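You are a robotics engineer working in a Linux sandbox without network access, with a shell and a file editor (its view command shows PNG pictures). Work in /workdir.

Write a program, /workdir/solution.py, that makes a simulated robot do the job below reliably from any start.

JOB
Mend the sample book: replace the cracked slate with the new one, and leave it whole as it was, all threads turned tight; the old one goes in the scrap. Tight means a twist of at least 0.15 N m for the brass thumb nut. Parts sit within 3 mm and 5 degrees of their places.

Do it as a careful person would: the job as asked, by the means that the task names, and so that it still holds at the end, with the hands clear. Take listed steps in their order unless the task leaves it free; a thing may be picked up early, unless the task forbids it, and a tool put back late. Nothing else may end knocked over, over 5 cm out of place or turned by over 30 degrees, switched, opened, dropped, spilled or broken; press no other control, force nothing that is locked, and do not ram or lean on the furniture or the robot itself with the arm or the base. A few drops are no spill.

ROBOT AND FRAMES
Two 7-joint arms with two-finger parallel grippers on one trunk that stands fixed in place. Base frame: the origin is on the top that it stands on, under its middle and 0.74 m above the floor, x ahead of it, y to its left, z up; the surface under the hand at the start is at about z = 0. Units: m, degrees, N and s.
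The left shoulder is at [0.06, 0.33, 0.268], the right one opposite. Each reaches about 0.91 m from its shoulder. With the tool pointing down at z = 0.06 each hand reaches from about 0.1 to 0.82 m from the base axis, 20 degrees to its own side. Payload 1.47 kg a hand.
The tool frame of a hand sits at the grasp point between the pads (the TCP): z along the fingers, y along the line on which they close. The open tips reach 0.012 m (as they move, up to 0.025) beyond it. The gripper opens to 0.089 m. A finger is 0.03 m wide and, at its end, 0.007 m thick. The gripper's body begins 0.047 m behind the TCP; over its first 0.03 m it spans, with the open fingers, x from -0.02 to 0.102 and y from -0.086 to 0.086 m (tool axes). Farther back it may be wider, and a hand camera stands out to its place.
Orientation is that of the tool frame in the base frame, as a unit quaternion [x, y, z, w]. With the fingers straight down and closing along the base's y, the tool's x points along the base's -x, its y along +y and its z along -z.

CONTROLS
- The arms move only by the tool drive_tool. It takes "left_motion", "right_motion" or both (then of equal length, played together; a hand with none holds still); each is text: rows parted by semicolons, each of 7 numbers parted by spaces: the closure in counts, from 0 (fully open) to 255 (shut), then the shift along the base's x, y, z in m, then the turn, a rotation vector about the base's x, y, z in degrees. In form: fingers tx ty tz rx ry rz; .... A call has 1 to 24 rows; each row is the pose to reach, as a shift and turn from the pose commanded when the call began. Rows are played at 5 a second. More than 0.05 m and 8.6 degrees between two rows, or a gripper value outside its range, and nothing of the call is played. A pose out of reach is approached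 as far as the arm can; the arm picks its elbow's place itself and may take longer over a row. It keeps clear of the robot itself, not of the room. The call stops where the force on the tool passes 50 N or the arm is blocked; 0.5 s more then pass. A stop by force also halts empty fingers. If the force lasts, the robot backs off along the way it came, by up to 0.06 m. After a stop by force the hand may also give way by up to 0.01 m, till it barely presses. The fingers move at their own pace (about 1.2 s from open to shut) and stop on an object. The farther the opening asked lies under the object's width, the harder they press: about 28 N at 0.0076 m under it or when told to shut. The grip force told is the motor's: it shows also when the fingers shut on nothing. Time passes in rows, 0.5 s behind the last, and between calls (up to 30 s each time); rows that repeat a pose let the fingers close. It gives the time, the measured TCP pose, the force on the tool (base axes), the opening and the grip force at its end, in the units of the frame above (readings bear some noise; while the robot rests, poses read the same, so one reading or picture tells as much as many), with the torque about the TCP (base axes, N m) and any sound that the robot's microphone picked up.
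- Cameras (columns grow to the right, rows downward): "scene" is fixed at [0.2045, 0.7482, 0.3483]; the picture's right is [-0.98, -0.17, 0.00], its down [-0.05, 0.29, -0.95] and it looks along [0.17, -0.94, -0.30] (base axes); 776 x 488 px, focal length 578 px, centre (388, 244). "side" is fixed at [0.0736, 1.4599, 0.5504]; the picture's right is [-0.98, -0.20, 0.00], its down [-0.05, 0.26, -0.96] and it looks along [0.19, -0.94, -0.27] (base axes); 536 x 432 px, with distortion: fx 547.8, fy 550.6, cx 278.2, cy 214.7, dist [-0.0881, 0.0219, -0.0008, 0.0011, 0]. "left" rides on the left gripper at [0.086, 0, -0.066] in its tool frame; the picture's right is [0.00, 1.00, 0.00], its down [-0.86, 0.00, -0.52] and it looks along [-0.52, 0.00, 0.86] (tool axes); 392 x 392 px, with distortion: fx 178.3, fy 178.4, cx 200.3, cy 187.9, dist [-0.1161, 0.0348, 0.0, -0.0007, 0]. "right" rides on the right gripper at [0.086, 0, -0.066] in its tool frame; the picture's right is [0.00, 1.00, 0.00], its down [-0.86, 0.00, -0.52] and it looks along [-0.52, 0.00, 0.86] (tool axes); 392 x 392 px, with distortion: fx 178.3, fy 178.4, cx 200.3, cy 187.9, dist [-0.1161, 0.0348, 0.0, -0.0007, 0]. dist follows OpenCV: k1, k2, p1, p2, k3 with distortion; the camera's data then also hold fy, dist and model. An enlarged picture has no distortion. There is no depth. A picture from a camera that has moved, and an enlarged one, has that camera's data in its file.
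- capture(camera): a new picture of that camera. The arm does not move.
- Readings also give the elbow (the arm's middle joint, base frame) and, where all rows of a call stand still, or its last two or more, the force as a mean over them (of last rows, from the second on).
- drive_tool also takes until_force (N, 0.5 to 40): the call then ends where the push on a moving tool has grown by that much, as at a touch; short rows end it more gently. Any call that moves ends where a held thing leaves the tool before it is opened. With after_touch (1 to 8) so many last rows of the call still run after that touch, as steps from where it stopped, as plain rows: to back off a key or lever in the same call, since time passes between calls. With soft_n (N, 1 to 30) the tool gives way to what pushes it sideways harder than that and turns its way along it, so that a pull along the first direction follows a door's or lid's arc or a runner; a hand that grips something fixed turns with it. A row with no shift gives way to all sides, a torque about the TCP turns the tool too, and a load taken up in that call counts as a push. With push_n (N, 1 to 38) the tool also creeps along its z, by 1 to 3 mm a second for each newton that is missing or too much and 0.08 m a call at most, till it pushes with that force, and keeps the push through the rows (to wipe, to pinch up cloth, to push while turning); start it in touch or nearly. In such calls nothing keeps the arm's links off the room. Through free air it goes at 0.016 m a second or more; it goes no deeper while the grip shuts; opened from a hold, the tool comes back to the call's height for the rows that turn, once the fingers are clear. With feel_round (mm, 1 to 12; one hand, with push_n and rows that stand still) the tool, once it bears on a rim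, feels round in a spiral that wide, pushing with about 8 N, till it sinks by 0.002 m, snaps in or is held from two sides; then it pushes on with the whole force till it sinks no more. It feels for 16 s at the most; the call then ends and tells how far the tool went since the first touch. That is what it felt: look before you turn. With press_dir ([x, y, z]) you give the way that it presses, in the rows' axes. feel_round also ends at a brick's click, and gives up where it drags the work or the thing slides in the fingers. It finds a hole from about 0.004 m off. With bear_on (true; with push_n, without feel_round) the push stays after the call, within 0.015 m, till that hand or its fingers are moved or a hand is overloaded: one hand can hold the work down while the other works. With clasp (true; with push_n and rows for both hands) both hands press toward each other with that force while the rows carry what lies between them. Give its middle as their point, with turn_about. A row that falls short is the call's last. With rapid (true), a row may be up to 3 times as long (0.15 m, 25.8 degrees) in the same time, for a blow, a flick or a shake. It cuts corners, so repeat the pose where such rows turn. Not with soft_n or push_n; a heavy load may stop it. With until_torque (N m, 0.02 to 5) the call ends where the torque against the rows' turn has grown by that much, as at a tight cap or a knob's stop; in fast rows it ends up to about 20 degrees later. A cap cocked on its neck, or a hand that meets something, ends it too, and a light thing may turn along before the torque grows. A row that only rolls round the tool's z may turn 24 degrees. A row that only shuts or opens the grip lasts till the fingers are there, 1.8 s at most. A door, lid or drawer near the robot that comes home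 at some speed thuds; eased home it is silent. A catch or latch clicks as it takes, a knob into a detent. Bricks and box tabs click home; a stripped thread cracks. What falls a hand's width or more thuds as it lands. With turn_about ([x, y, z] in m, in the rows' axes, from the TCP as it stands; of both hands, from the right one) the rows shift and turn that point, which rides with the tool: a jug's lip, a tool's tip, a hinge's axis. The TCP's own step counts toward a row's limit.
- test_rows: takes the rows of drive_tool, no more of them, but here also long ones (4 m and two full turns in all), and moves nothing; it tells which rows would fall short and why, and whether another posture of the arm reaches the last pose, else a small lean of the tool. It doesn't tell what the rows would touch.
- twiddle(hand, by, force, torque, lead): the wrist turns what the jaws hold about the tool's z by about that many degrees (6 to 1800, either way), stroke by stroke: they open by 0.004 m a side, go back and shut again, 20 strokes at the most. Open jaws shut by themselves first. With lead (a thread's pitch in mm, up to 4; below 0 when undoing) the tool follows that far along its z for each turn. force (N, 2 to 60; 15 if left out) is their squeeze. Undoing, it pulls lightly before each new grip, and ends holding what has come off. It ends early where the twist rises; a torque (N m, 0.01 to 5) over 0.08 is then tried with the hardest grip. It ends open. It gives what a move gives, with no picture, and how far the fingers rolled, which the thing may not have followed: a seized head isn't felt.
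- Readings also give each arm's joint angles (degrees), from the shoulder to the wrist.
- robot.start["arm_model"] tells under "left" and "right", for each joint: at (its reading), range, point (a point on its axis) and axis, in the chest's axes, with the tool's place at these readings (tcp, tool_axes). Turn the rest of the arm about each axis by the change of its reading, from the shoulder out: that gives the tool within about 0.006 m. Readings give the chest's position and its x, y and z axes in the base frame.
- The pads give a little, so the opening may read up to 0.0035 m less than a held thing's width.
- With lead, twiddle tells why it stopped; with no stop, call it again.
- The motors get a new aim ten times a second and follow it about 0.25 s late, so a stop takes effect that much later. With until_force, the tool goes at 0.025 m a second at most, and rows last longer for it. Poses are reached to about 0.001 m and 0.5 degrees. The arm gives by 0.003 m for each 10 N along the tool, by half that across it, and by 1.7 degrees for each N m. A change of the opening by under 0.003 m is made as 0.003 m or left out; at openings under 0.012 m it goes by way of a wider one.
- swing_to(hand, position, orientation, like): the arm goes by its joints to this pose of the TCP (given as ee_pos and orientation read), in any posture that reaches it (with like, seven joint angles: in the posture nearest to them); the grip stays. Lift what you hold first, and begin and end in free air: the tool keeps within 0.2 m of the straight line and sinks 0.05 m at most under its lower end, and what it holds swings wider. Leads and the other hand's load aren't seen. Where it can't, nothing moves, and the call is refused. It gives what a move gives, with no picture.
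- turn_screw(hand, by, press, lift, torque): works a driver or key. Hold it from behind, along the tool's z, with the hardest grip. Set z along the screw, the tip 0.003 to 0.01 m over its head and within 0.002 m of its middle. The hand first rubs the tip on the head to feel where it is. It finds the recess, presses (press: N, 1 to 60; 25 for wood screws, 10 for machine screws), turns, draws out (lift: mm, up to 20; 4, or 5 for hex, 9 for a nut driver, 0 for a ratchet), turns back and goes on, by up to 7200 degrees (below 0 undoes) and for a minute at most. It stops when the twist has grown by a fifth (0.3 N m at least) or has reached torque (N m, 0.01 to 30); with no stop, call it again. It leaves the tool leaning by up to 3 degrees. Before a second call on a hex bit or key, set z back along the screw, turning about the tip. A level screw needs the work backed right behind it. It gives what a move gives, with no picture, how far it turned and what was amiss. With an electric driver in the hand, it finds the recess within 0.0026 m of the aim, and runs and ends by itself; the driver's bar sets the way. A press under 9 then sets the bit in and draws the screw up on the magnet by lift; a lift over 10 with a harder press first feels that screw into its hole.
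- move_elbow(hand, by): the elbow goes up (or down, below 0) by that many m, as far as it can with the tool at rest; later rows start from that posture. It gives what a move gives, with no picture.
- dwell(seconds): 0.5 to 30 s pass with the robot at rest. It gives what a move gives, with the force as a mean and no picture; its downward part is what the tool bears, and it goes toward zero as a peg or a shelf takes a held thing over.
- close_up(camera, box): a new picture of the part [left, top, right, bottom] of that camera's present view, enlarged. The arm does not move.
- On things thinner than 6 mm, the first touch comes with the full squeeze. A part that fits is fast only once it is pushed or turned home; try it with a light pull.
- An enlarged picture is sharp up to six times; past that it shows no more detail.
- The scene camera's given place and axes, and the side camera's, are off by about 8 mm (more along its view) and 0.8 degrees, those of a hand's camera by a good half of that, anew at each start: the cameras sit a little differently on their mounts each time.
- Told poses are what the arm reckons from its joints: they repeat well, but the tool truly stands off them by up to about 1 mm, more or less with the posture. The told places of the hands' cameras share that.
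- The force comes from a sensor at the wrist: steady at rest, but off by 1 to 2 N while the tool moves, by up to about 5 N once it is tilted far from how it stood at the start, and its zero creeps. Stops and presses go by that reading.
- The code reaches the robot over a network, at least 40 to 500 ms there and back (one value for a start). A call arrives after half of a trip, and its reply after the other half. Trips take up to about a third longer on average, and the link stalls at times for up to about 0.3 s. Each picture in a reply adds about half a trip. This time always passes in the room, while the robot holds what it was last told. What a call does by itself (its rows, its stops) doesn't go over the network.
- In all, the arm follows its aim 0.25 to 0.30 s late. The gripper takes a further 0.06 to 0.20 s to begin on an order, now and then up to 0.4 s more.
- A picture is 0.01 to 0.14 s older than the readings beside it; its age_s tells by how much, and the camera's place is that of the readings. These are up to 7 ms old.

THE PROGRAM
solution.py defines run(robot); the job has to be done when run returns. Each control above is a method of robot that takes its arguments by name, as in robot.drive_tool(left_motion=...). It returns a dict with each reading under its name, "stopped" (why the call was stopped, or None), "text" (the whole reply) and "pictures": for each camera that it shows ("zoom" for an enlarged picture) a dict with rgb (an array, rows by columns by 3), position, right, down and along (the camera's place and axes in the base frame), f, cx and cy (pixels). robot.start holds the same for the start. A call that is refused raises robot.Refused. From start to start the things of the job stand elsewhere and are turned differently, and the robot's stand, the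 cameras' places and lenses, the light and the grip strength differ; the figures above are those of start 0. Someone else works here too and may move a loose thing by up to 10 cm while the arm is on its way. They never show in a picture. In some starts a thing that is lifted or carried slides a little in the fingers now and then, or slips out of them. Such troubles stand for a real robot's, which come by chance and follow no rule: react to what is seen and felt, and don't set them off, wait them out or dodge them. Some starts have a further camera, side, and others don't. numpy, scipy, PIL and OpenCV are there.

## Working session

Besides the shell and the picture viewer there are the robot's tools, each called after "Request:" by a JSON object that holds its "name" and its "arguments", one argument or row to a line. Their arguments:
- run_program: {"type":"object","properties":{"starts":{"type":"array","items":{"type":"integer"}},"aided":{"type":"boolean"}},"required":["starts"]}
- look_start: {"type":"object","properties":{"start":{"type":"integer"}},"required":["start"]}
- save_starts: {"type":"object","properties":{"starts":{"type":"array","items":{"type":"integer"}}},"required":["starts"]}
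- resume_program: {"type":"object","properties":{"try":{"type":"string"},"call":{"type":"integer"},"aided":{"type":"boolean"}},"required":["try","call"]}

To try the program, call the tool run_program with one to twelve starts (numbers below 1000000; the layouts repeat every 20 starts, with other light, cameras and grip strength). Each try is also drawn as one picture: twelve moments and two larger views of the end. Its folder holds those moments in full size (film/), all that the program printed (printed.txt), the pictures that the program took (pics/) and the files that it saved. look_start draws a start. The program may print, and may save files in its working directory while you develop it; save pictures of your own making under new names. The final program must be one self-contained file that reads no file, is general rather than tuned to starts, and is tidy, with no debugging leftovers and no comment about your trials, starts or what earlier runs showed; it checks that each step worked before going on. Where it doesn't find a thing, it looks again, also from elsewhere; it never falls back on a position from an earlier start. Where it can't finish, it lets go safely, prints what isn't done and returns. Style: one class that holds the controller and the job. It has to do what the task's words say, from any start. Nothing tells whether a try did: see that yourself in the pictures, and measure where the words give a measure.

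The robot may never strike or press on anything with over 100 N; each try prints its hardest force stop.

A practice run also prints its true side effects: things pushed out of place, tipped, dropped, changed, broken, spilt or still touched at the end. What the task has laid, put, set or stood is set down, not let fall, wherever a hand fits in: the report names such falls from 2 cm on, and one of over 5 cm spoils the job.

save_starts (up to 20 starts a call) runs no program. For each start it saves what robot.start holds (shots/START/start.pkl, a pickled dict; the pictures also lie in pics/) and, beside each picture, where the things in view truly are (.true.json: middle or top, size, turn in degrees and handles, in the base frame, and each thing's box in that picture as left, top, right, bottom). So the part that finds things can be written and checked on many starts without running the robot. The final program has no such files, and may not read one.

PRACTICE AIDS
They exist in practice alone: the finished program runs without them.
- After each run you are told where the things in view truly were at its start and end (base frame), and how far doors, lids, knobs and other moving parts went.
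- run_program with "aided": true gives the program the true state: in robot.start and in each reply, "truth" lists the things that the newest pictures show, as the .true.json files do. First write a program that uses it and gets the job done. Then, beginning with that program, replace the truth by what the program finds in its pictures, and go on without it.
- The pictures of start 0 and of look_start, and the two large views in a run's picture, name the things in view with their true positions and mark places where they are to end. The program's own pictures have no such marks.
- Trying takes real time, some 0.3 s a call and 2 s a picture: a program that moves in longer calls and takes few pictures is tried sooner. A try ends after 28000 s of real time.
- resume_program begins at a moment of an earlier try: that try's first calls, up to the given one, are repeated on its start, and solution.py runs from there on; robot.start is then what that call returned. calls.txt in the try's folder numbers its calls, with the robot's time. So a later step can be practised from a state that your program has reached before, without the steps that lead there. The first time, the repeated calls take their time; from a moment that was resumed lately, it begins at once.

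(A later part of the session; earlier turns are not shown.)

```bash
cd /workdir && sed -n 420,800p main.py
```

```text
    def clear_for(self, view, thing):
        """The pixels in which neither the hand nor what it holds hides the thing."""
        if self.held is None or self.held is thing:
            return view.clear
        length, width, depth = SIZE[self.held.shape]
        box = np.vstack([self.corners(length + 0.008, width + 0.004, z) for z in (0.001, -depth)])
        return view.clear * self.uncovered(view, [self.carry(self.tool() @ self.in_hand, box)])

    @staticmethod
    def likeness(colours, colour, spread):
        """From 0 to 1, how nearly the pixels are of this colour, in light or in shade."""
        hue = np.linalg.norm(colours[..., :2] - colour[:2], axis=-1) / spread
        shade = (colours[..., 2] - colour[2]) / (0.3 + 2 * spread)
        return (1 / (1 + hue ** 4 + shade ** 4)).astype(np.float32)

    def bare_table(self, view):
        return self.likeness(view.colours, np.array([0.0, 0.0, -0.15]), 0.1)

    def paper(self, view):
        return self.likeness(view.colours, PAPER, 0.09) * (view.colours[..., 2] > -0.3)

    def coloured_like(self, view, thing):
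        if thing.colour is None:
            return 1 - np.maximum(self.paper(view), self.bare_table(view))
        spread = 0.3 if thing.shape == 'nut' else 0.06 + 0.25 * np.linalg.norm(thing.colour[:2])
        return self.likeness(view.colours, thing.colour, spread)

    # ------------------------------------------------------------------ finding things in a picture

    def stencils(self, shape, yaw, cell):
        """Weights, on a grid of this cell, for a thing's own colour and for the paper of its label."""
        length, width, _ = SIZE[shape]
        half = math.ceil((math.hypot(length, width) / 2 + 0.014) / cell)
        x, y = np.mgrid[-half:half + 1, -half:half + 1] * cell
        cos, sin = math.cos(math.radians(yaw)), math.sin(math.radians(yaw))
        x, y = cos * x + sin * y, cos * y - sin * x
        outside = np.hypot(x, y) - length / 2 if shape == 'nut' else np.maximum(abs(x) - length / 2, abs(y) - width / 2)
        label = (abs(x - LABEL_CENTRE[0]) < LABEL_SIZE[0] / 2) & (abs(y) < LABEL_SIZE[1] / 2) & (shape == 'plate')
        body, ring = (outside < 0) & ~label, (outside > 0.002) & (outside < 0.012)
        own = body / body.sum() - ring / ring.sum()
        if shape != 'plate':
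            return [np.float32(own)]
        return [np.float32(0.6 * own), np.float32(0.4 * (label / label.sum() - body / body.sum()))]

    def candidates(self, view, thing, centre, span, height, count=1):
        """The likeliest poses of a thing that lies level at this height within span of centre."""
        cell = 0.0015 if thing.shape == 'nut' else 0.002 if span < 0.1 else 0.003
        half = math.ceil((span + SIZE[thing.shape][0] / 2) / cell)
        grid = np.moveaxis(np.mgrid[-half:half + 1, -half:half + 1], 0, -1) * cell + centre
        pixels = self.project(view, np.dstack([grid, np.full(grid.shape[:2], height)]))
        clear = self.clear_for(view, thing)
        layers = [self.sample(np.float32((layer - 0.5) * clear), pixels)
                  for layer in (self.coloured_like(view, thing), self.paper(view))]
        best, best_yaw = np.full(grid.shape[:2], -1.0), np.zeros(grid.shape[:2])
        for yaw in range(0, {'plate': 360, 'tray': 180, 'nut': 1}[thing.shape], 4):
            score = sum(cv2.filter2D(layer, -1, stencil, borderType=cv2.BORDER_CONSTANT)
                        for layer, stencil in zip(layers, self.stencils(thing.shape, yaw, cell)))
            best_yaw[score > best], best = yaw, np.maximum(best, score)
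        best[np.linalg.norm(grid - centre, axis=2) > span] = -1
        poses = []
        while len(poses) < count and best.max() > 0.3:
            peak = np.unravel_index(np.argmax(best), best.shape)
            poses.append(self.frame((*grid[peak], height), best_yaw[peak]))
            best[np.linalg.norm(grid - grid[peak], axis=2) < 0.05] = -1
        return poses

    @staticmethod
    def rectangle(length, width, spacing, spare):
        """Points along a rectangle's sides, but for its corners; their outward normals; their sides' numbers."""
        points, normals, sides = [], [], []
        for side, (x, y) in enumerate(((1, 0), (-1, 0), (0, 1), (0, -1))):
            run = width if x else length
            for along in np.linspace(spare - run / 2, run / 2 - spare, round(run / spacing)):
                points.append((x * length / 2 + along * y, y * width / 2 + along * x, 0.0))
                normals.append((x, y, 0.0))
                sides.append(side)
        return np.array(points), np.array(normals), np.array(sides)

    def edges(self, view, shape, pose):
        """A shape's edges in this view: points, the ways from their plain side across them, and their numbers.

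        A plate and the nut are traced from the top face out to the outline (edges 0 to 3), a plate only where
        no wall shows and also in to its label (4 to 7). The tray is traced from the table in to its silhouette.
        """
        length, width, depth = SIZE[shape]
        if shape == 'nut':
            angles = np.radians(np.arange(-45, 315, 5))
            outward = np.column_stack([np.cos(angles), np.sin(angles), np.zeros(len(angles))])
            return outward * length / 2, outward, np.arange(len(angles)) * 4 // len(angles)
        rim, outward, sides = self.rectangle(length, width, 0.003, 0.004 if shape == 'plate' else 0.014)
        sight = (np.linalg.inv(pose) @ self.camera(view))[:3, 3] - rim
        wall = np.sum(sight * outward, axis=1) / sight[:, 2]
        rim[wall > 0, 2] = -depth
        if shape == 'tray':
            return rim, -outward, sides
        sharp = wall < 0.06
        label, from_label, label_sides = self.rectangle(*LABEL_SIZE, 0.002, 0.003)
        return (np.vstack([rim[sharp], label + LABEL_CENTRE]), np.vstack([outward[sharp], -from_label]),
                np.r_[sides[sharp], label_sides + 4])

    def trace(self, view, thing, pose, reach):
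        """Where each edge of the thing truly lies in the view, sought within reach of where the pose puts it."""
        points, ways, edges = self.edges(view, thing.shape, pose)
        tangents, steps = np.cross(ways, (0, 0, 1.0)), np.linspace(-reach, reach, 41)
        lines = points[:, None] + steps[:, None] * ways[:, None]
        strands = [self.project(view, self.carry(pose, lines + side * tangents[:, None]))
                   for side in (0.0, -0.0007, 0.0007)]
        visible = self.sample(self.clear_for(view, thing), strands[0])[:, 4:21].min(1) > 0.99
        colours, rgb = (sum(self.sample(image, strand) for strand in strands) / 3 for image in (view.colours, view.rgb))
        weights = (1, 1, {'plate': 1.0, 'nut': 0.6, 'tray': 0.25}[thing.shape])
        departed = np.linalg.norm((colours - colours[:, :4].mean(1, keepdims=True)) * weights, axis=2) > 0.18
        first = np.argmax(departed, axis=1)[:, None]
        slope = np.linalg.norm(np.gradient(cv2.GaussianBlur(rgb, (7, 1), 1.5), axis=1), axis=2)
        per_step = np.linalg.norm(strands[0][:, 21] - strands[0][:, 20], axis=1)[:, None]
        index = np.arange(len(steps))
        slope *= abs(index - first) <= 2 + 2.5 / per_step
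        slope = np.maximum(slope - 0.5 * slope.max(1, keepdims=True), 0) + 1e-9
        offsets = (slope * steps).sum(1) / slope.sum(1)
        seen = self.project(view, self.carry(pose, points + offsets[:, None] * ways))
        along = strands[2][:, 20] - strands[1][:, 20]
        across = np.column_stack([-along[:, 1], along[:, 0]]) / (np.linalg.norm(along, axis=1)[:, None] + 1e-9)
        across *= np.sign(np.sum(across * (strands[0][:, 21] - strands[0][:, 20]), axis=1))[:, None]
        found = visible & departed.any(1)
        return SimpleNamespace(points=points[found], edges=edges[found], seen=seen[found], across=across[found],
                               visible=np.bincount(edges[visible], minlength=8))

    def misfit(self, view, marks, pose, bleed, camera=None):
        """Pixels from the traced edges to the pose's, where outline and label may each bleed a little."""
        pixels = self.project(view, self.carry(pose, marks.points), camera)
        return np.sum((pixels - marks.seen) * marks.across, axis=1) + bleed[marks.edges // 4]

    @staticmethod
    def solve(misfits, start, slack, scale):
        """The values, each within about its slack of zero, that make most misfits small against scale."""
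        def residuals(values):
            return np.r_[scale * np.arcsinh(misfits(values) / scale), values / slack]

        return least_squares(residuals, start, x_scale='jac', max_nfev=30).x

    def align(self, views, thing, guess, height_slack, tilt_slack):
        """The pose near guess that best lays the thing's edges on the views'; each edge's points that match and show."""
        plate = thing.shape == 'plate'
        tilt_slack = math.radians(tilt_slack if plate else 0.01)
        slack = np.array([1, 1, height_slack, tilt_slack, tilt_slack, 1e-4 if thing.shape == 'nut' else 1, 0.3, 0.3])

        def misfits(trial):
            pose = guess @ self.nudge(trial)
            return np.concatenate([self.misfit(view, marks, pose, trial[6:]) for view, marks in zip(views, traces)])

        change = np.zeros(8)
        for reach in (0.005 if thing.shape == 'nut' else 0.008, 0.005, 0.003, 0.002):
            traces = [self.trace(view, thing, guess @ self.nudge(change), reach) for view in views]
            edges = np.concatenate([marks.edges for marks in traces])
            if len(edges) < 16:
                return guess, np.zeros(8), np.ones(8)
            change = self.solve(misfits, change, slack, 100 * reach)
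        matched = np.bincount(edges[abs(misfits(change)) < (1.3 if plate else 2.0)], minlength=8)
        return guess @ self.nudge(change), matched, sum(marks.visible for marks in traces)

    def fit(self, view, thing, guess, height_slack=0.004, tilt_slack=1.5):
        """The thing's pose near guess, from its edges in one view; None if they do not match."""
        pose, matched, visible = self.align([view], thing, guess, height_slack, tilt_slack)
        confirmed, share = (matched >= 4) & (matched >= 0.4 * visible), matched.sum() / visible.sum()
        if share < 0.6 or np.sum(~confirmed & (visible >= 8)) > 1:
            return None
        if thing.shape == 'plate':
            end_known = confirmed[:2].any() or (thing is self.held and (confirmed[2:6].all() or share > 0.8))
            placed = end_known and confirmed[4:6].any() and confirmed[[2, 3, 6, 7]].sum() >= 2
            return pose if placed and confirmed.sum() >= 5 else None
        return pose if confirmed.sum() >= 3 or (thing is self.held and confirmed.sum() >= 2) else None

    def colour_of(self, view, thing, pose):
        """A plate's colour, taken beside its label."""
        points = [[(x, y, 0) for x in np.linspace(-0.075, 0.045, 25)] for y in (-0.018, 0.018)]
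        pixels = self.project(view, self.carry(pose, points))
        clear = self.sample(self.clear_for(view, thing), pixels) > 0.99
        return np.median(self.sample(view.colours, pixels)[clear], axis=0) if clear.any() else np.zeros(3)

    def claimed(self, pose, thing):
        """Whether another thing that could be mistaken for this one is known to lie there."""
        return any(other is not self.held and (thing.colour is None or other.colour is thing.colour)
                   and self.gap(pose, other.pose, axes=2) < 0.04 for other in self.others(thing))

    def measure(self, view, thing, guess, span=0.04):
        """The pose, in an enlarged view, of a thing that lies about level at or near guess; None if there is none."""
        def starts():
            yield guess
            for height in (guess[2, 3], *((0.03, 0.055, NUT_TOP) if thing is self.nut else ())):
                for pose in self.candidates(view, thing, guess[:2, 3], span, height):
                    yield from (pose, pose @ self.frame((0, 0, 0), 180))

        for start in starts():
            pose = self.fit(view, thing, start)
            if pose is None or self.claimed(pose, thing):
                continue
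            if thing.shape != 'plate':
                return pose
            colour = self.colour_of(view, thing, pose)
            if thing.colour is None and abs(pose[2, 3] - guess[2, 3]) < 0.007:
                thing.colour = colour
            if thing.colour is not None and np.linalg.norm((colour - thing.colour)[:2]) < 0.16:
                return pose
        return None

    def evidence(self, view, thing):
        """For each pixel 1 if it shows the thing's colour, 0 if that cannot be told, and else -1."""
        alike = [self.carry(other.pose, self.vertices(other.shape))
                 for other in self.others(thing) if other.colour is thing.colour]
        own, label = self.coloured_like(view, thing), self.paper(view) * (thing.shape == 'plate')
        return (own - (1 - own) * (1 - label)) * view.clear * self.uncovered(view, alike)

    def silhouette_pose(self, views, thing, place):
        """The pose, however tilted, in which a thing near place best covers its colour in several views; or None."""
        depth = SIZE[thing.shape][2]
        body = self.vertices(thing.shape) + (0, 0, depth / 2)
        layers = [self.evidence(view, thing) for view in views]
        grid = np.moveaxis(np.mgrid[-0.2:0.2:0.003, -0.2:0.2:0.003, 0.002:0.11:0.003], 0, -1) + (*place[:2, 3], 0)
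        votes = sum(self.sample(layer, self.project(view, grid.reshape(len(grid), -1, 3)))
                    for view, layer in zip(views, layers))
        blobs, count = ndimage.label(votes.reshape(grid.shape[:3]) > 1.5)
        if not count:
            return None
        blob = grid[blobs == np.argmax(np.bincount(blobs[blobs > 0]))]
        along = np.linalg.svd(blob - blob.mean(0), full_matrices=False)[2][0]
        start = self.frame(blob.mean(0), math.degrees(math.atan2(along[1], along[0])))

        def covered(change, row_sums):
            points = self.carry(start @ self.nudge(change), body)
            buried = 1e6 * max(0.0, -0.001 - points[:, 2].min())
            return buried + sum(self.enclosed(sums, self.project(view, points)) for view, sums in zip(views, row_sums))

        def settle(change):
            simplex = change + np.vstack([np.zeros(6), np.diag([0.005] * 3 + [0.2] * 3)])
            return minimize(covered, change, (against,), method='Nelder-Mead',
                            options={'initial_simplex': simplex, 'maxfev': 300})

        against = [-np.cumsum(layer, axis=1) for layer in layers]
        leans = [(0, 0)] + [(lean * math.cos(way), lean * math.sin(way)) for lean in (0.6, 1.3)
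                            for way in np.radians(range(0, 360, 60))]
        best = settle(min((settle(np.r_[0, 0, 0, lean, 0]) for lean in leans), key=lambda result: result.fun).x)
        if -best.fun <= 0.4 * covered(best.x, [np.cumsum(view.clear, axis=1) for view in views]):
            return None
        pose = start @ self.nudge(best.x)
        return (pose if pose[2, 2] > 0 else pose @ FINGERS_DOWN) @ self.frame((0, 0, depth / 2))

    def refine(self, views, plate, rough):
        """A plate's pose, made closer by its edges in several views, and whether it shows no label."""
        pose, matched, visible = max((self.align(views, plate, rough @ self.frame((0, 0, 0), way), 0.005, 15.0)
                                      for way in (0, 180)), key=lambda result: result[1].sum())
        trusted = matched[:4].sum() > 0.5 * visible[:4].sum() and self.gap(pose, rough) < 0.01
        return pose if trusted else rough, matched[4:].sum() < 0.25 * visible[4:].sum()

    @staticmethod
    def enclosed(row_sums, pixels):
        """The sum of an image, given summed along its rows, over the convex hull of pixels."""
        hull = cv2.convexHull(np.float32(pixels))[:, 0]
        hull = np.roll(hull, -np.argmin(hull[:, 1]), axis=0)
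        bottom, (height, width) = np.argmax(hull[:, 1]), row_sums.shape
        rows = np.arange(max(0, math.ceil(hull[0, 1])), min(height, math.ceil(hull[bottom, 1])))
        sides = [np.interp(rows, side[:, 1], side[:, 0]) for side in (hull[:bottom + 1], np.vstack([hull[bottom:], hull[:1]])[::-1])]
        left, right = (row_sums[rows, np.clip(np.rint(edge).astype(int), 0, width - 1)]
                       for edge in (np.minimum(*sides), np.maximum(*sides)))
        return float(np.sum(right - left))

    # ------------------------------------------------------------------ the map of the table

    @staticmethod
    def map_points():
        return np.stack(np.meshgrid(MAP_X, MAP_Y, [0.0], indexing='ij'), -1)[:, :, 0]

    @staticmethod
    def on_map(layer, xy):
        index = np.rint((xy - (MAP_X[0], MAP_Y[0])) / CELL).astype(int)
        return layer[np.clip(index[..., 0], 0, len(MAP_X) - 1), np.clip(index[..., 1], 0, len(MAP_Y) - 1)]

    @staticmethod
    def clearance(blocked):
        return cv2.distanceTransform(np.uint8(~blocked), cv2.DIST_L2, 5) * CELL

    def others(self, thing):
        return [other for other in self.things if other is not thing and other.pose is not None]

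    def footprint(self, thing, margin=0.0):
        length, width, _ = BACK_SIZE if thing is self.top else SIZE[thing.shape]
        local = self.carry(np.linalg.inv(self.level(thing.pose)), self.map_points())
        return (abs(local[..., 0]) < length / 2 + margin) & (abs(local[..., 1]) < width / 2 + margin)

    def taken(self, but, margin=0.0):
        """The cells under the things of the job, other than one."""
        return np.any([self.footprint(thing, margin) for thing in self.others(but)], axis=0)

    def pegs(self):
        """The post and the pin as boxes: the pose of the top face and the size of each."""
        book = self.level(self.top.pose, 0.0)
        return [(book @ self.frame((x, 0, top)), (width, width, top))
                for x, width, top in ((POST_X, POST_WIDTH, POST_TOP), (PIN_X, PIN_WIDTH, PIN_TOP))]

    def room(self, points, but):
        """The distance from each point to the things of the job, other than one; below 0 inside them."""
        length, width, depth = SIZE['tray']
        under_top = self.top.pose[2, 3] - SIZE['plate'][2]
        boxes = self.pegs() + [(self.level(self.top.pose, BACK_SIZE[2]), BACK_SIZE),
                               (self.level(self.top.pose, under_top), (*SIZE['plate'][:2], under_top))]
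        for side in (-0.5, 0.5):
            boxes += [(self.tray.pose @ self.frame((side * (length - TRAY_WALL), 0, 0)), (TRAY_WALL, width, depth)),
                      (self.tray.pose @ self.frame((0, side * (width - TRAY_WALL), 0)), (length, TRAY_WALL, depth))]
        boxes += [(thing.pose, SIZE[thing.shape]) for thing in self.others(but) if thing is not self.tray]
        nearest = np.inf
        for pose, size in boxes:
            excess = abs(self.carry(np.linalg.inv(pose), points) + (0, 0, size[2] / 2)) - np.array(size) / 2
            distance = np.linalg.norm(np.maximum(excess, 0), axis=-1) + np.minimum(excess.max(-1), 0)
            nearest = np.minimum(nearest, distance)
        return nearest

    def hand_room(self, tool, opening, but):
        """The least distance from the hand to the things, other than one; 0 where it would touch the table."""
        tip = self.finger_reach(opening)
        points = [(x, y, -0.047) for x in np.linspace(-0.02, 0.102, 16) for y in np.linspace(-0.06, 0.06, 16)]
        for back in np.linspace(0, tip + 0.047, 18):
            thickness = np.interp(back, (0, 0.04, 0.05), (0.007, 0.015, 0.022))
            points += [(x, side * (opening / 2 + y), tip - back)
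                       for x in np.linspace(-0.015, 0.015, 7) for y in (0.001, thickness) for side in (-1, 1)]
        points = self.carry(tool, points)
        return self.room(points, but).min() if points[:, 2].min() > 0 else 0.0

    def goals(self, thing):
        """The poses, all as good, in which a thing is to end."""
        if thing is self.nut:
            post = self.level(self.top.pose, NUT_TOP) @ self.frame((POST_X, 0, 0))
            return [post @ self.frame((0, 0, 0), yaw) for yaw in range(0, 360, 30)]
        if thing is self.cracked_slate:
            floor = self.level(self.tray.pose, TRAY_FLOOR + SIZE['plate'][2])
            return [floor @ self.frame((x, y, 0), yaw) for x, y in ((0, 0), (0.015, 0), (-0.015, 0)) for yaw in (0, 180)]
        return [self.shifted(self.top.pose, z=SIZE['plate'][2])]

    def delivers(self, thing, hold, stance, spare=0.0):
        """The goals of a thing that the arm reaches in a stance, if hold is the tool's pose in the thing's frame."""
        return [goal for goal in self.goals(thing) if self.reaches(goal @ hold, stance, spare)]

    def free_spot(self, thing):
        """A pose in which to lay the held thing down: roomy, near, and handy for taking it on to its goal."""
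        room = self.clearance(~self.free | self.taken(thing) | self.footprint(self.top, 0.03))
        headroom = self.clearance(self.tall | self.footprint(self.top))
        length, width, depth = SIZE[thing.shape]
        needs = [(x, y) for x in np.linspace(-length / 2, length / 2, 5) for y in (-width / 2, width / 2)]
        needs += [(x, side * (width / 2 + 0.018)) for x in (-0.015, 0.015) for side in (-1, 1)]
        body = [(x, y) for x in (-0.035, 0.035, 0.105) for y in (-0.08, 0.0, 0.08)]
        spots = self.map_points()[::2, ::2, :2].reshape(-1, 2)
        spots = spots[(self.on_map(room, spots) > width / 2) & (spots[:, 0] > TRUNK_KEEP_OUT)]
        lying = self.level(FINGERS_DOWN @ self.in_hand)
        onward = [(way, stance) for way in (0, 180) for stance in REACH
                  if self.delivers(thing, self.frame((0, 0, 0), way), stance)]
        best_cost, best = np.inf, None
        for yaw in range(0, 360, 10):
            offset = self.frame((0, 0, 0), yaw) @ lying
            tools = spots - offset[:2, 3]
            space = np.minimum(
                self.on_map(room, spots[:, None] + np.array(needs) @ offset[:2, :2].T).min(1),
                self.on_map(headroom, tools[:, None] + np.array(body) @ self.frame((0, 0, 0), yaw)[:2, :2].T).min(1) + 0.015)
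            handy = np.any([self.leeway(spots, self.yaw(offset) + way, stance) > 0.02 for way, stance in onward], axis=0)
            usable = (space > 0.012) & (self.leeway(tools, yaw, self.stance) > 0.02)
            cost = (np.linalg.norm(tools - self.aim[:2, 3], axis=1) - 8 * np.minimum(space, 0.04) + 1.0 * ~handy
                    + 0.0005 * abs(self.wrap(yaw - self.yaw(self.aim))) + np.where(usable, 0, np.inf))
            if cost.min() < best_cost:
                best_cost, best = cost.min(), self.frame((*spots[np.argmin(cost)], depth), self.yaw(offset))
        if best is None:
            raise RuntimeError('there is no room to lay the %s down' % thing.name)
        return best

    # ------------------------------------------------------------------ looking for things

    def lookouts(self):
        """High tool poses from which the camera sees the whole of the table's front."""
        lean = self.nudge(np.radians([0, 0, 0, 0, 10, 0]))
        ahead = [self.upright((0.36, y), 0.44, 0.0) @ lean for y in (-0.17, 0.1, -0.45)]
        return ahead + [pose @ self.frame((-0.04, 0, 0.06), turn) for pose, turn in zip(ahead, (40, -40, 40))]

    def sightings(self, view, thing, height):
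        """Where a wide view seems to show a thing that lies at this height."""
        return [pose for pose in self.candidates(view, thing, np.array([0.33, -0.17]), 0.52, height, count=3)
                if not self.claimed(pose, thing)]
```

```bash
cd /workdir && sed -n 800,1150p main.py
```

```text
                if not self.claimed(pose, thing)]

    def survey(self):
        """Find the book, the new slate and the tray, and map the bare table."""
        wanted = [(self.top, COVER_TOP), (self.new_slate, SIZE['plate'][2]), (self.tray, SIZE['tray'][2])]
        for number, lookout in enumerate(self.lookouts()):
            self.travel(lookout)
            view = self.look()
            self.free |= self.sample(self.bare_table(view) * view.clear, self.project(view, self.map_points())) > 0.5
            for thing, height in wanted:
                for guess in self.sightings(view, thing, height) if thing.pose is None else []:
                    pose = self.measure(self.look(guess, thing.shape, 0.03), thing, guess)
                    if pose is not None and abs(pose[2, 3] - height) < 0.025:
                        thing.pose = self.level(pose, height)
                        break
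            if number >= 2 and all(thing.pose is not None for thing, _ in wanted):
                break
        for thing, _ in wanted:
            if thing.pose is None:
                raise RuntimeError('the %s is nowhere to be seen' % thing.name)
        self.free = cv2.morphologyEx(np.uint8(self.free), cv2.MORPH_CLOSE, np.ones((3, 3), np.uint8)) > 0
        self.free |= self.taken(None, 0.025)
        self.tall = ~self.free & ~self.footprint(self.top, 0.07)

    def note(self, thing, pose, inverted=False):
        """Remember a thing's measured pose; gives how far that is from the one before."""
        moved, thing.inverted = self.gap(pose, thing.pose, axes=2), inverted
        if thing is self.top or thing is self.tray:
            thing.pose = self.level(pose, thing.pose[2, 3])
        elif self.tilt(pose) < 2.5:
            resting = SIZE[thing.shape][2]
            thing.pose = self.level(pose, resting if pose[2, 3] < resting + 0.0025 else None)
        else:
            thing.pose = pose
        return moved

    def examine(self, thing, place):
        """Look at a place from three sides in turn, to make a thing out near it. False if it is not there."""
        distance, azimuth = self.polar(place[:2, 3])
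        views = []
        for wrist in (0.0, -75.0, 75.0):
            self.travel(self.from_polar(np.clip(distance, 0.24, 0.6), azimuth, 0.22, wrist))
            views.append(self.look(place, thing.shape, 0.1))
            pose = self.measure(views[-1], thing, place, span=0.12)
            if pose is not None:
                pose = self.measure(self.look(pose, thing.shape), thing, pose)
            if pose is not None:
                self.note(thing, pose)
                return True
        pose = None if thing is self.top or thing is self.tray else self.silhouette_pose(views, thing, place)
        if pose is not None:
            self.note(thing, *((pose,) if thing is self.nut else self.refine(views, thing, pose)))
        return pose is not None

    def search(self, thing):
        """Find a thing that is not as it was: first near its last place, then from high up."""
        self.take_stance(0)
        self.set_opening(FULL_OPENING)
        if self.examine(thing, thing.pose):
            return
        for lookout in self.lookouts():
            self.travel(lookout)
            places = self.sightings(self.look(), thing, thing.pose[2, 3])
            for place in sorted(places, key=lambda pose: self.gap(pose, thing.pose)):
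                if self.examine(thing, place):
                    return
        raise RuntimeError('the %s is nowhere to be seen' % thing.name)

    def calibrate(self):
        """Work out how the hand's camera truly sits, from pictures of the cover taken all round."""
        cover, sightings = self.top, []
        distance, azimuth = self.polar(cover.pose[:2, 3])
        distance = np.clip(distance, REACH[0][0] + 0.01, REACH[0][1] - 0.04)
        for wrist, aside in ((-75, 0.04), (-25, -0.05), (25, 0.05), (75, -0.04)):
            self.travel(self.from_polar(distance, azimuth + math.degrees(aside / distance), 0.18, wrist))
            view = self.look(cover.pose, 'plate', 0.03)
            pose = self.measure(view, cover, cover.pose)
            if pose is not None and self.gap(pose, cover.pose) < 0.025:
                sightings.append((view, self.trace(view, cover, pose, 0.002)))
        if len(sightings) < 3:
            self.search(cover)
            return False

        def unpack(values):
            return self.nudge(values[:6]), cover.pose @ self.nudge([*values[6:8], 0, 0, 0, values[8]])

        def misfits(values):
            error, pose = unpack(values)
            return [self.misfit(view, marks, pose, values[9:], view.told @ error) for view, marks in sightings]

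        values, slack = np.zeros(11), np.repeat([0.02, 1.0, 0.3], [6, 3, 2])
        for scale in (5.0, 0.3):
            values = self.solve(lambda trial: np.concatenate(misfits(trial)), values, slack, scale)
        if max(np.median(abs(misfit)) for misfit in misfits(values)) > 0.7:
            self.search(cover)
            return False
        self.mount_error, cover.pose = unpack(values)
        return True

    def locate(self, thing):
        """Hover over a thing and measure its pose; look round for it if it is not as it was."""
        for _ in range(3):
            grips = self.grips(thing)
            if not grips:
                break
            stance, grip = grips[0]
            self.take_stance(stance)
            self.travel(self.upright(grip[:2, 3], HOVER_HEIGHT, self.yaw(grip)))
            pose = self.measure(self.look(thing.pose, thing.shape), thing, thing.pose)
            if pose is None:
                break
            if self.note(thing, pose) < 0.02:
                return
        self.search(thing)

    def locate_past_load(self, thing, yaw, aside):
        """Measure the book's or the tray's pose from beside it, past the load, with the tool at about this yaw."""
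        room, headroom = self.clearance(self.taken(self.held)), self.clearance(self.tall)

        def cost(tool):
            xy = tool[:2, 3]
            return (self.gap(tool, self.aim) - 10 * min(self.on_map(room, xy), 0.045)
                    - 10 * min(self.on_map(headroom, xy), 0.12) + 10 * (not self.reaches(tool, self.stance, 0.003)))

        for _ in range(3):
            way = 180 * (abs(self.wrap(yaw - self.yaw(thing.pose))) > 90)
            over = self.upright(thing.pose[:2, 3], CARRY_HEIGHT, self.yaw(thing.pose) + way)
            beside = [over @ self.frame((back, side * aside, 0)) for back in (-0.025, 0.01) for side in (-1, 1)]
            self.travel(min(beside[:2] if any(self.reaches(tool, self.stance, 0.003) for tool in beside[:2])
                            else beside, key=cost))
            view = self.look(thing.pose, thing.shape)
            pose = self.measure(view, thing, thing.pose)
            if pose is not None:
                pose = self.fit(view, thing, self.level(pose, thing.pose[2, 3]), height_slack=0.0005, tilt_slack=0.2)
            if pose is None:
                break
            if self.note(thing, pose) < 0.02:
                return
        self.lay_aside()
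        self.search(thing)
        raise RuntimeError('the %s was not where it had been' % thing.name)

    def inspect_load(self):
        """Measure how the held thing sits in the fingers, in which it may have slid. False if it cannot be made out."""
        guess = self.tool() @ self.in_hand
        view = self.look(guess, self.held.shape, 0.012)
        for slide in sorted(np.arange(-7, 8) * 0.06 * SIZE[self.held.shape][0], key=abs):
            start = self.tool() @ self.frame((slide, 0, 0)) @ self.in_hand
            pose = self.fit(view, self.held, start, height_slack=0.003 if self.held.shape == 'plate' else 0.001)
            if pose is not None and self.gap(pose, start) < 0.015:
                self.in_hand = np.linalg.inv(self.tool()) @ pose
                if self.tilt(self.in_hand) < 1.5:
                    self.in_hand = FINGERS_DOWN @ self.level(FINGERS_DOWN @ self.in_hand)
                return True
        return False

    # ------------------------------------------------------------------ taking things up

    def grips(self, thing):
        """The stances and tool poses in which the arm could hold a thing, the handiest first.

        A plate is best held by its middle; one that has to be turned over, by the end far from the camera.
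        """
        pose, height = thing.pose, GRIP_HEIGHT[thing.shape]
        to_turn = thing.inverted and thing is not self.cracked_slate and self.is_aside(thing)
        if thing.shape == 'plate':
            options = [(abs(x + END_GRIP * to_turn) + 10 * shy,
                        pose @ self.frame((0, 0, 0), way) @ self.frame((x, 0, height + shy)) @ FINGERS_DOWN)
                       for x in np.linspace(-END_GRIP, END_GRIP, 9) for shy in (0.0, 0.003) for way in (0, 180)]
        else:
            *xy, z = self.carry(pose, (0, 0, -SIZE['nut'][2] / 2))
            lean = math.degrees(math.atan2(pose[1, 2], pose[0, 2]))
            options = [(0.0, self.upright(xy, z + SIZE['nut'][2] / 2 + height, lean + turn))
                       for turn in range(0, 360, 180 if self.tilt(pose) > 10 else 15)]
        ranked = []
        for (cost, grip), stance in itertools.product(options, REACH):
            leeway = self.leeway(grip[:2, 3], self.yaw(grip), stance)
            hold = np.linalg.inv(self.level(pose)) @ self.level(grip)
            if leeway >= 0:
                relayed = stance != 0 if thing.inverted else not self.delivers(thing, hold, stance)
                cost += 0.008 * relayed + 0.002 * (stance != self.stance) + 0.003 * abs(stance) - 0.01 * leeway
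                cost += 0.05 * (leeway == 0)
                ranked.append((cost + 0.002 * (1 - math.cos(math.radians(self.yaw(grip) - self.polar(grip[:2, 3])[1]))),
                               stance, grip))
        return [(stance, grip) for _, stance, grip in sorted(ranked, key=lambda option: option[0])]

    def clear_grip(self, thing):
        """The handiest stance, tool pose and opening at which the fingers have room; None if they have none."""
        width = SIZE[thing.shape][1]
        if self.tilt(thing.pose) < 50 or thing is self.nut:
            for (stance, grip), opening in itertools.product(self.grips(thing), (OPENING[thing.shape], width + 0.007)):
                if (self.hand_room(grip, opening, thing) > 0.0015 * (1 + self.misses)
                        and self.hand_room(grip, width, thing) > 0):
                    return stance, grip, opening
        return None

    def drag_free(self, thing):
        """Slide a thing that leaves the fingers no room away from its neighbours, by pressing on its top."""
        length, width, depth = SIZE[thing.shape]
        outline = self.carry(thing.pose, self.rectangle(length, width, 0.01, 0.0)[0]) * (1, 1, 0) + (0, 0, depth / 2)
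        unknown = self.clearance(~self.free)

        def freedom(shift):
            paths = outline + np.linspace(0.25, 1, 4)[:, None, None] * shift
            return np.minimum(self.room(paths, thing), self.on_map(unknown, paths[..., :2])).min(1).sum()

        shifts = [0.03 * np.array([math.cos(angle), math.sin(angle), 0]) for angle in np.radians(range(0, 360, 15))]
        *xy, top = thing.pose[:3, 3]
        touches = [self.upright(xy, top + self.finger_reach(0.0), self.yaw(thing.pose) + turn) for turn in range(0, 360, 30)]
        options = [(freedom(shift) + min(self.hand_room(touch, 0.0, thing), 0.01) - 0.002 * abs(stance), stance, touch, shift)
                   for shift in sorted(shifts, key=freedom)[-6:] for touch in touches for stance in REACH
                   if self.reaches(touch, stance) and self.reaches(self.shifted(touch, *shift), stance)]
        if not options:
            raise RuntimeError('the %s is out of reach' % thing.name)
        _, stance, touch, shift = max(options, key=lambda option: option[0])
        self.take_stance(stance)
        self.travel(self.at_height(touch, HOVER_HEIGHT))
        self.set_opening(0.0)
        self.move(self.shifted(touch, z=0.025))
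        if self.move(self.shifted(touch, z=-0.008), step=0.002, until_force=3.0):
            self.play([self.aim] * 4 + self.line(self.shifted(self.aim, *shift), 0.002, 6.0), push_n=7.0)
            thing.pose = self.shifted(thing.pose, *shift)
        self.rise()
        self.set_opening(OPENING[thing.shape])
        self.misses = 0

    def lower_open_hand(self, stance, grip, opening, thing):
        """Bring the open fingers down either side of a thing."""
        self.take_stance(stance)
        self.travel(self.at_height(grip, max(HOVER_HEIGHT, grip[2, 3] + 0.03)))
        self.set_opening(opening)
        self.move(grip @ self.frame((0, 0, -0.025)))
        if self.move(grip, step=0.005, until_force=5.0) and self.gap(self.tool(), grip) > 0.003:
            raise RuntimeError('the fingers met something on the way to the %s' % thing.name)

    def close_on(self, thing):
        self.set_opening(0.0)
        if not self.holds(thing):
            raise RuntimeError('the fingers missed the %s' % thing.name)

    def take_up(self, thing):
        """Count a thing as held, and no longer as part of the book."""
        self.held, self.in_hand = thing, np.linalg.inv(self.tool()) @ thing.pose
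        if thing is self.top:
            self.top = self.thing('sample', 'plate', None, self.shifted(thing.pose, z=-SIZE['plate'][2]))
            self.things.append(self.top)

    def lift(self):
        """Raise the load just clear of the post, gently while anything may catch it; let go if it is caught."""
        thing, start = self.held, self.aim
        body = self.carry(start @ self.in_hand, self.vertices(thing.shape))
        needed = POST_TOP + 0.012 - body[:, 2].min()
        gently = needed if self.room(body, thing).min() < 0.015 else min(needed, 0.01)
        if gently > 0.003 and self.move(self.shifted(start, z=gently), step=0.005, until_force=7.0):
            self.let_go()
            raise RuntimeError('the %s is caught' % thing.name)
        self.rise(start[2, 3] + needed)

    def pick(self, thing):
        """Take a thing that has just been located and lift it, or else make room to take it."""
        if thing is self.nut and self.on_post():
            return self.unscrew()
        choice = self.clear_grip(thing)
        if choice is None and thing is self.top:
            raise RuntimeError('the fingers have no room at the book')
        if choice is None:
            return self.drag_free(thing)
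        self.misses += thing is not self.top
        self.lower_open_hand(*choice, thing)
        unloaded = self.force()
        self.close_on(thing)
        self.misses = 0
        x, y, _ = (self.force() - unloaded) / SIDE_STIFFNESS
        self.take_up(thing)
        self.move(self.shifted(self.aim, x, y, 0.002))
        self.lift()

    # ------------------------------------------------------------------ putting things down

    def let_go(self):
        thing, self.held = self.held, None
        thing.pose = self.level(self.tool() @ self.in_hand)
        self.set_opening(OPENING[thing.shape])
        self.move(self.aim @ self.frame((0, 0, -0.025)), step=0.008)
        self.rise()

    def carry_over(self, pose):
        """Bring the load level over a pose, no lower than it is carried now."""
        tool = pose @ np.linalg.inv(self.in_hand)
        self.travel(self.at_height(tool, max(CARRY_HEIGHT, self.aim[2, 3])))

    def lay_down(self, lying):
        """Lay the held thing down in a level pose. False if something is in the way."""
        self.carry_over(lying)
        clear = 0.012 if self.inspect_load() else 0.04
        goal = self.level(self.tool() @ self.in_hand, lying[2, 3]) @ np.linalg.inv(self.in_hand)
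        self.move(self.shifted(goal, z=0.045))
        if not self.move(self.shifted(goal, z=clear), step=0.005, until_force=3.0):
            if not self.move(self.shifted(goal, z=-0.007), step=0.0015, until_force=3.0):
                raise RuntimeError('the %s found nothing to rest on' % self.held.name)
        if self.tool()[2, 3] > goal[2, 3] + clear / 2:
            self.lift()
            return False
        self.let_go()
        return True

    def tip_down(self, lying):
        """Set down a thing that is held askew, leaning it so that it settles on a face."""
        thing = self.held
        over = self.upright(lying[:2, 3], CARRY_HEIGHT, self.yaw(lying) - self.yaw(FINGERS_DOWN @ self.in_hand))
        self.travel(over)
        if self.tilt(self.in_hand) > 50:
            self.move(over @ self.nudge(np.radians([0, 0, 0, 0, 45, 0])))
        lowest = self.carry(self.aim @ self.in_hand, self.vertices(thing.shape))[:, 2].min()
        ground = self.shifted(self.aim, z=-lowest)
        self.move(self.shifted(ground, z=0.025))
        self.move(self.shifted(ground, z=-0.008), step=0.002, until_force=3.0)
        self.let_go()
        thing.pose = self.level(thing.pose, lying[2, 3])
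        return True

    def turning_place(self):
        """The upright tool pose on the table with most room to stand a plate on end and lay the arm out beyond."""
        room = self.clearance(~self.free | self.taken(self.held))
        headroom = self.clearance(self.tall | self.footprint(self.top))

        def space(place):
            way = self.carry(place, np.linspace((0, 0, 0), (0.36, 0, 0), 25))[:, :2]
            return min(self.on_map(room, way[:15]).min() - 0.04, self.on_map(headroom, way).min() - 0.06, 0.04)

        places = [self.from_polar(distance, azimuth, 0.0, wrist) for wrist in (0, -20, 20, -40, 40)
                  for distance in (0.24, 0.28, 0.32) for azimuth in range(-70, 50, 5)]
        place = max(places, key=space)
        if space(place) < 0:
            raise RuntimeError('there is no room to turn the %s over' % self.held.name)
        return place

    def turn_over(self):
        """Stand the plate that is held by one end on its other end, and lay it over, pivoting between the pads."""
        length, _, depth = SIZE['plate']
        foot, lever = self.turning_place(), length / 2 + self.in_hand[0, 3]

        def held_at(lean, pitch, radius):
            """The tool pitched so, with its pads this far from the plate's foot and leaning so far beyond it."""
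            across, up = math.sin(math.radians(lean)), math.cos(math.radians(lean))
            pads = foot @ self.frame((radius * across, 0, -radius * up - depth / 2 * across))
            return pads @ self.nudge(np.radians([0, 0, 0, 0, -pitch, 0])) @ self.frame((0, 0, -PAD_MIDDLE))

        self.travel(held_at(5, 0, lever + 0.02))
        self.play([held_at(5, pitch, lever + 0.02) for pitch in (*range(5, 100, 5), 95, 95)])
        self.move(held_at(5, 95, lever - 0.01), step=0.002, until_force=4.0)
```

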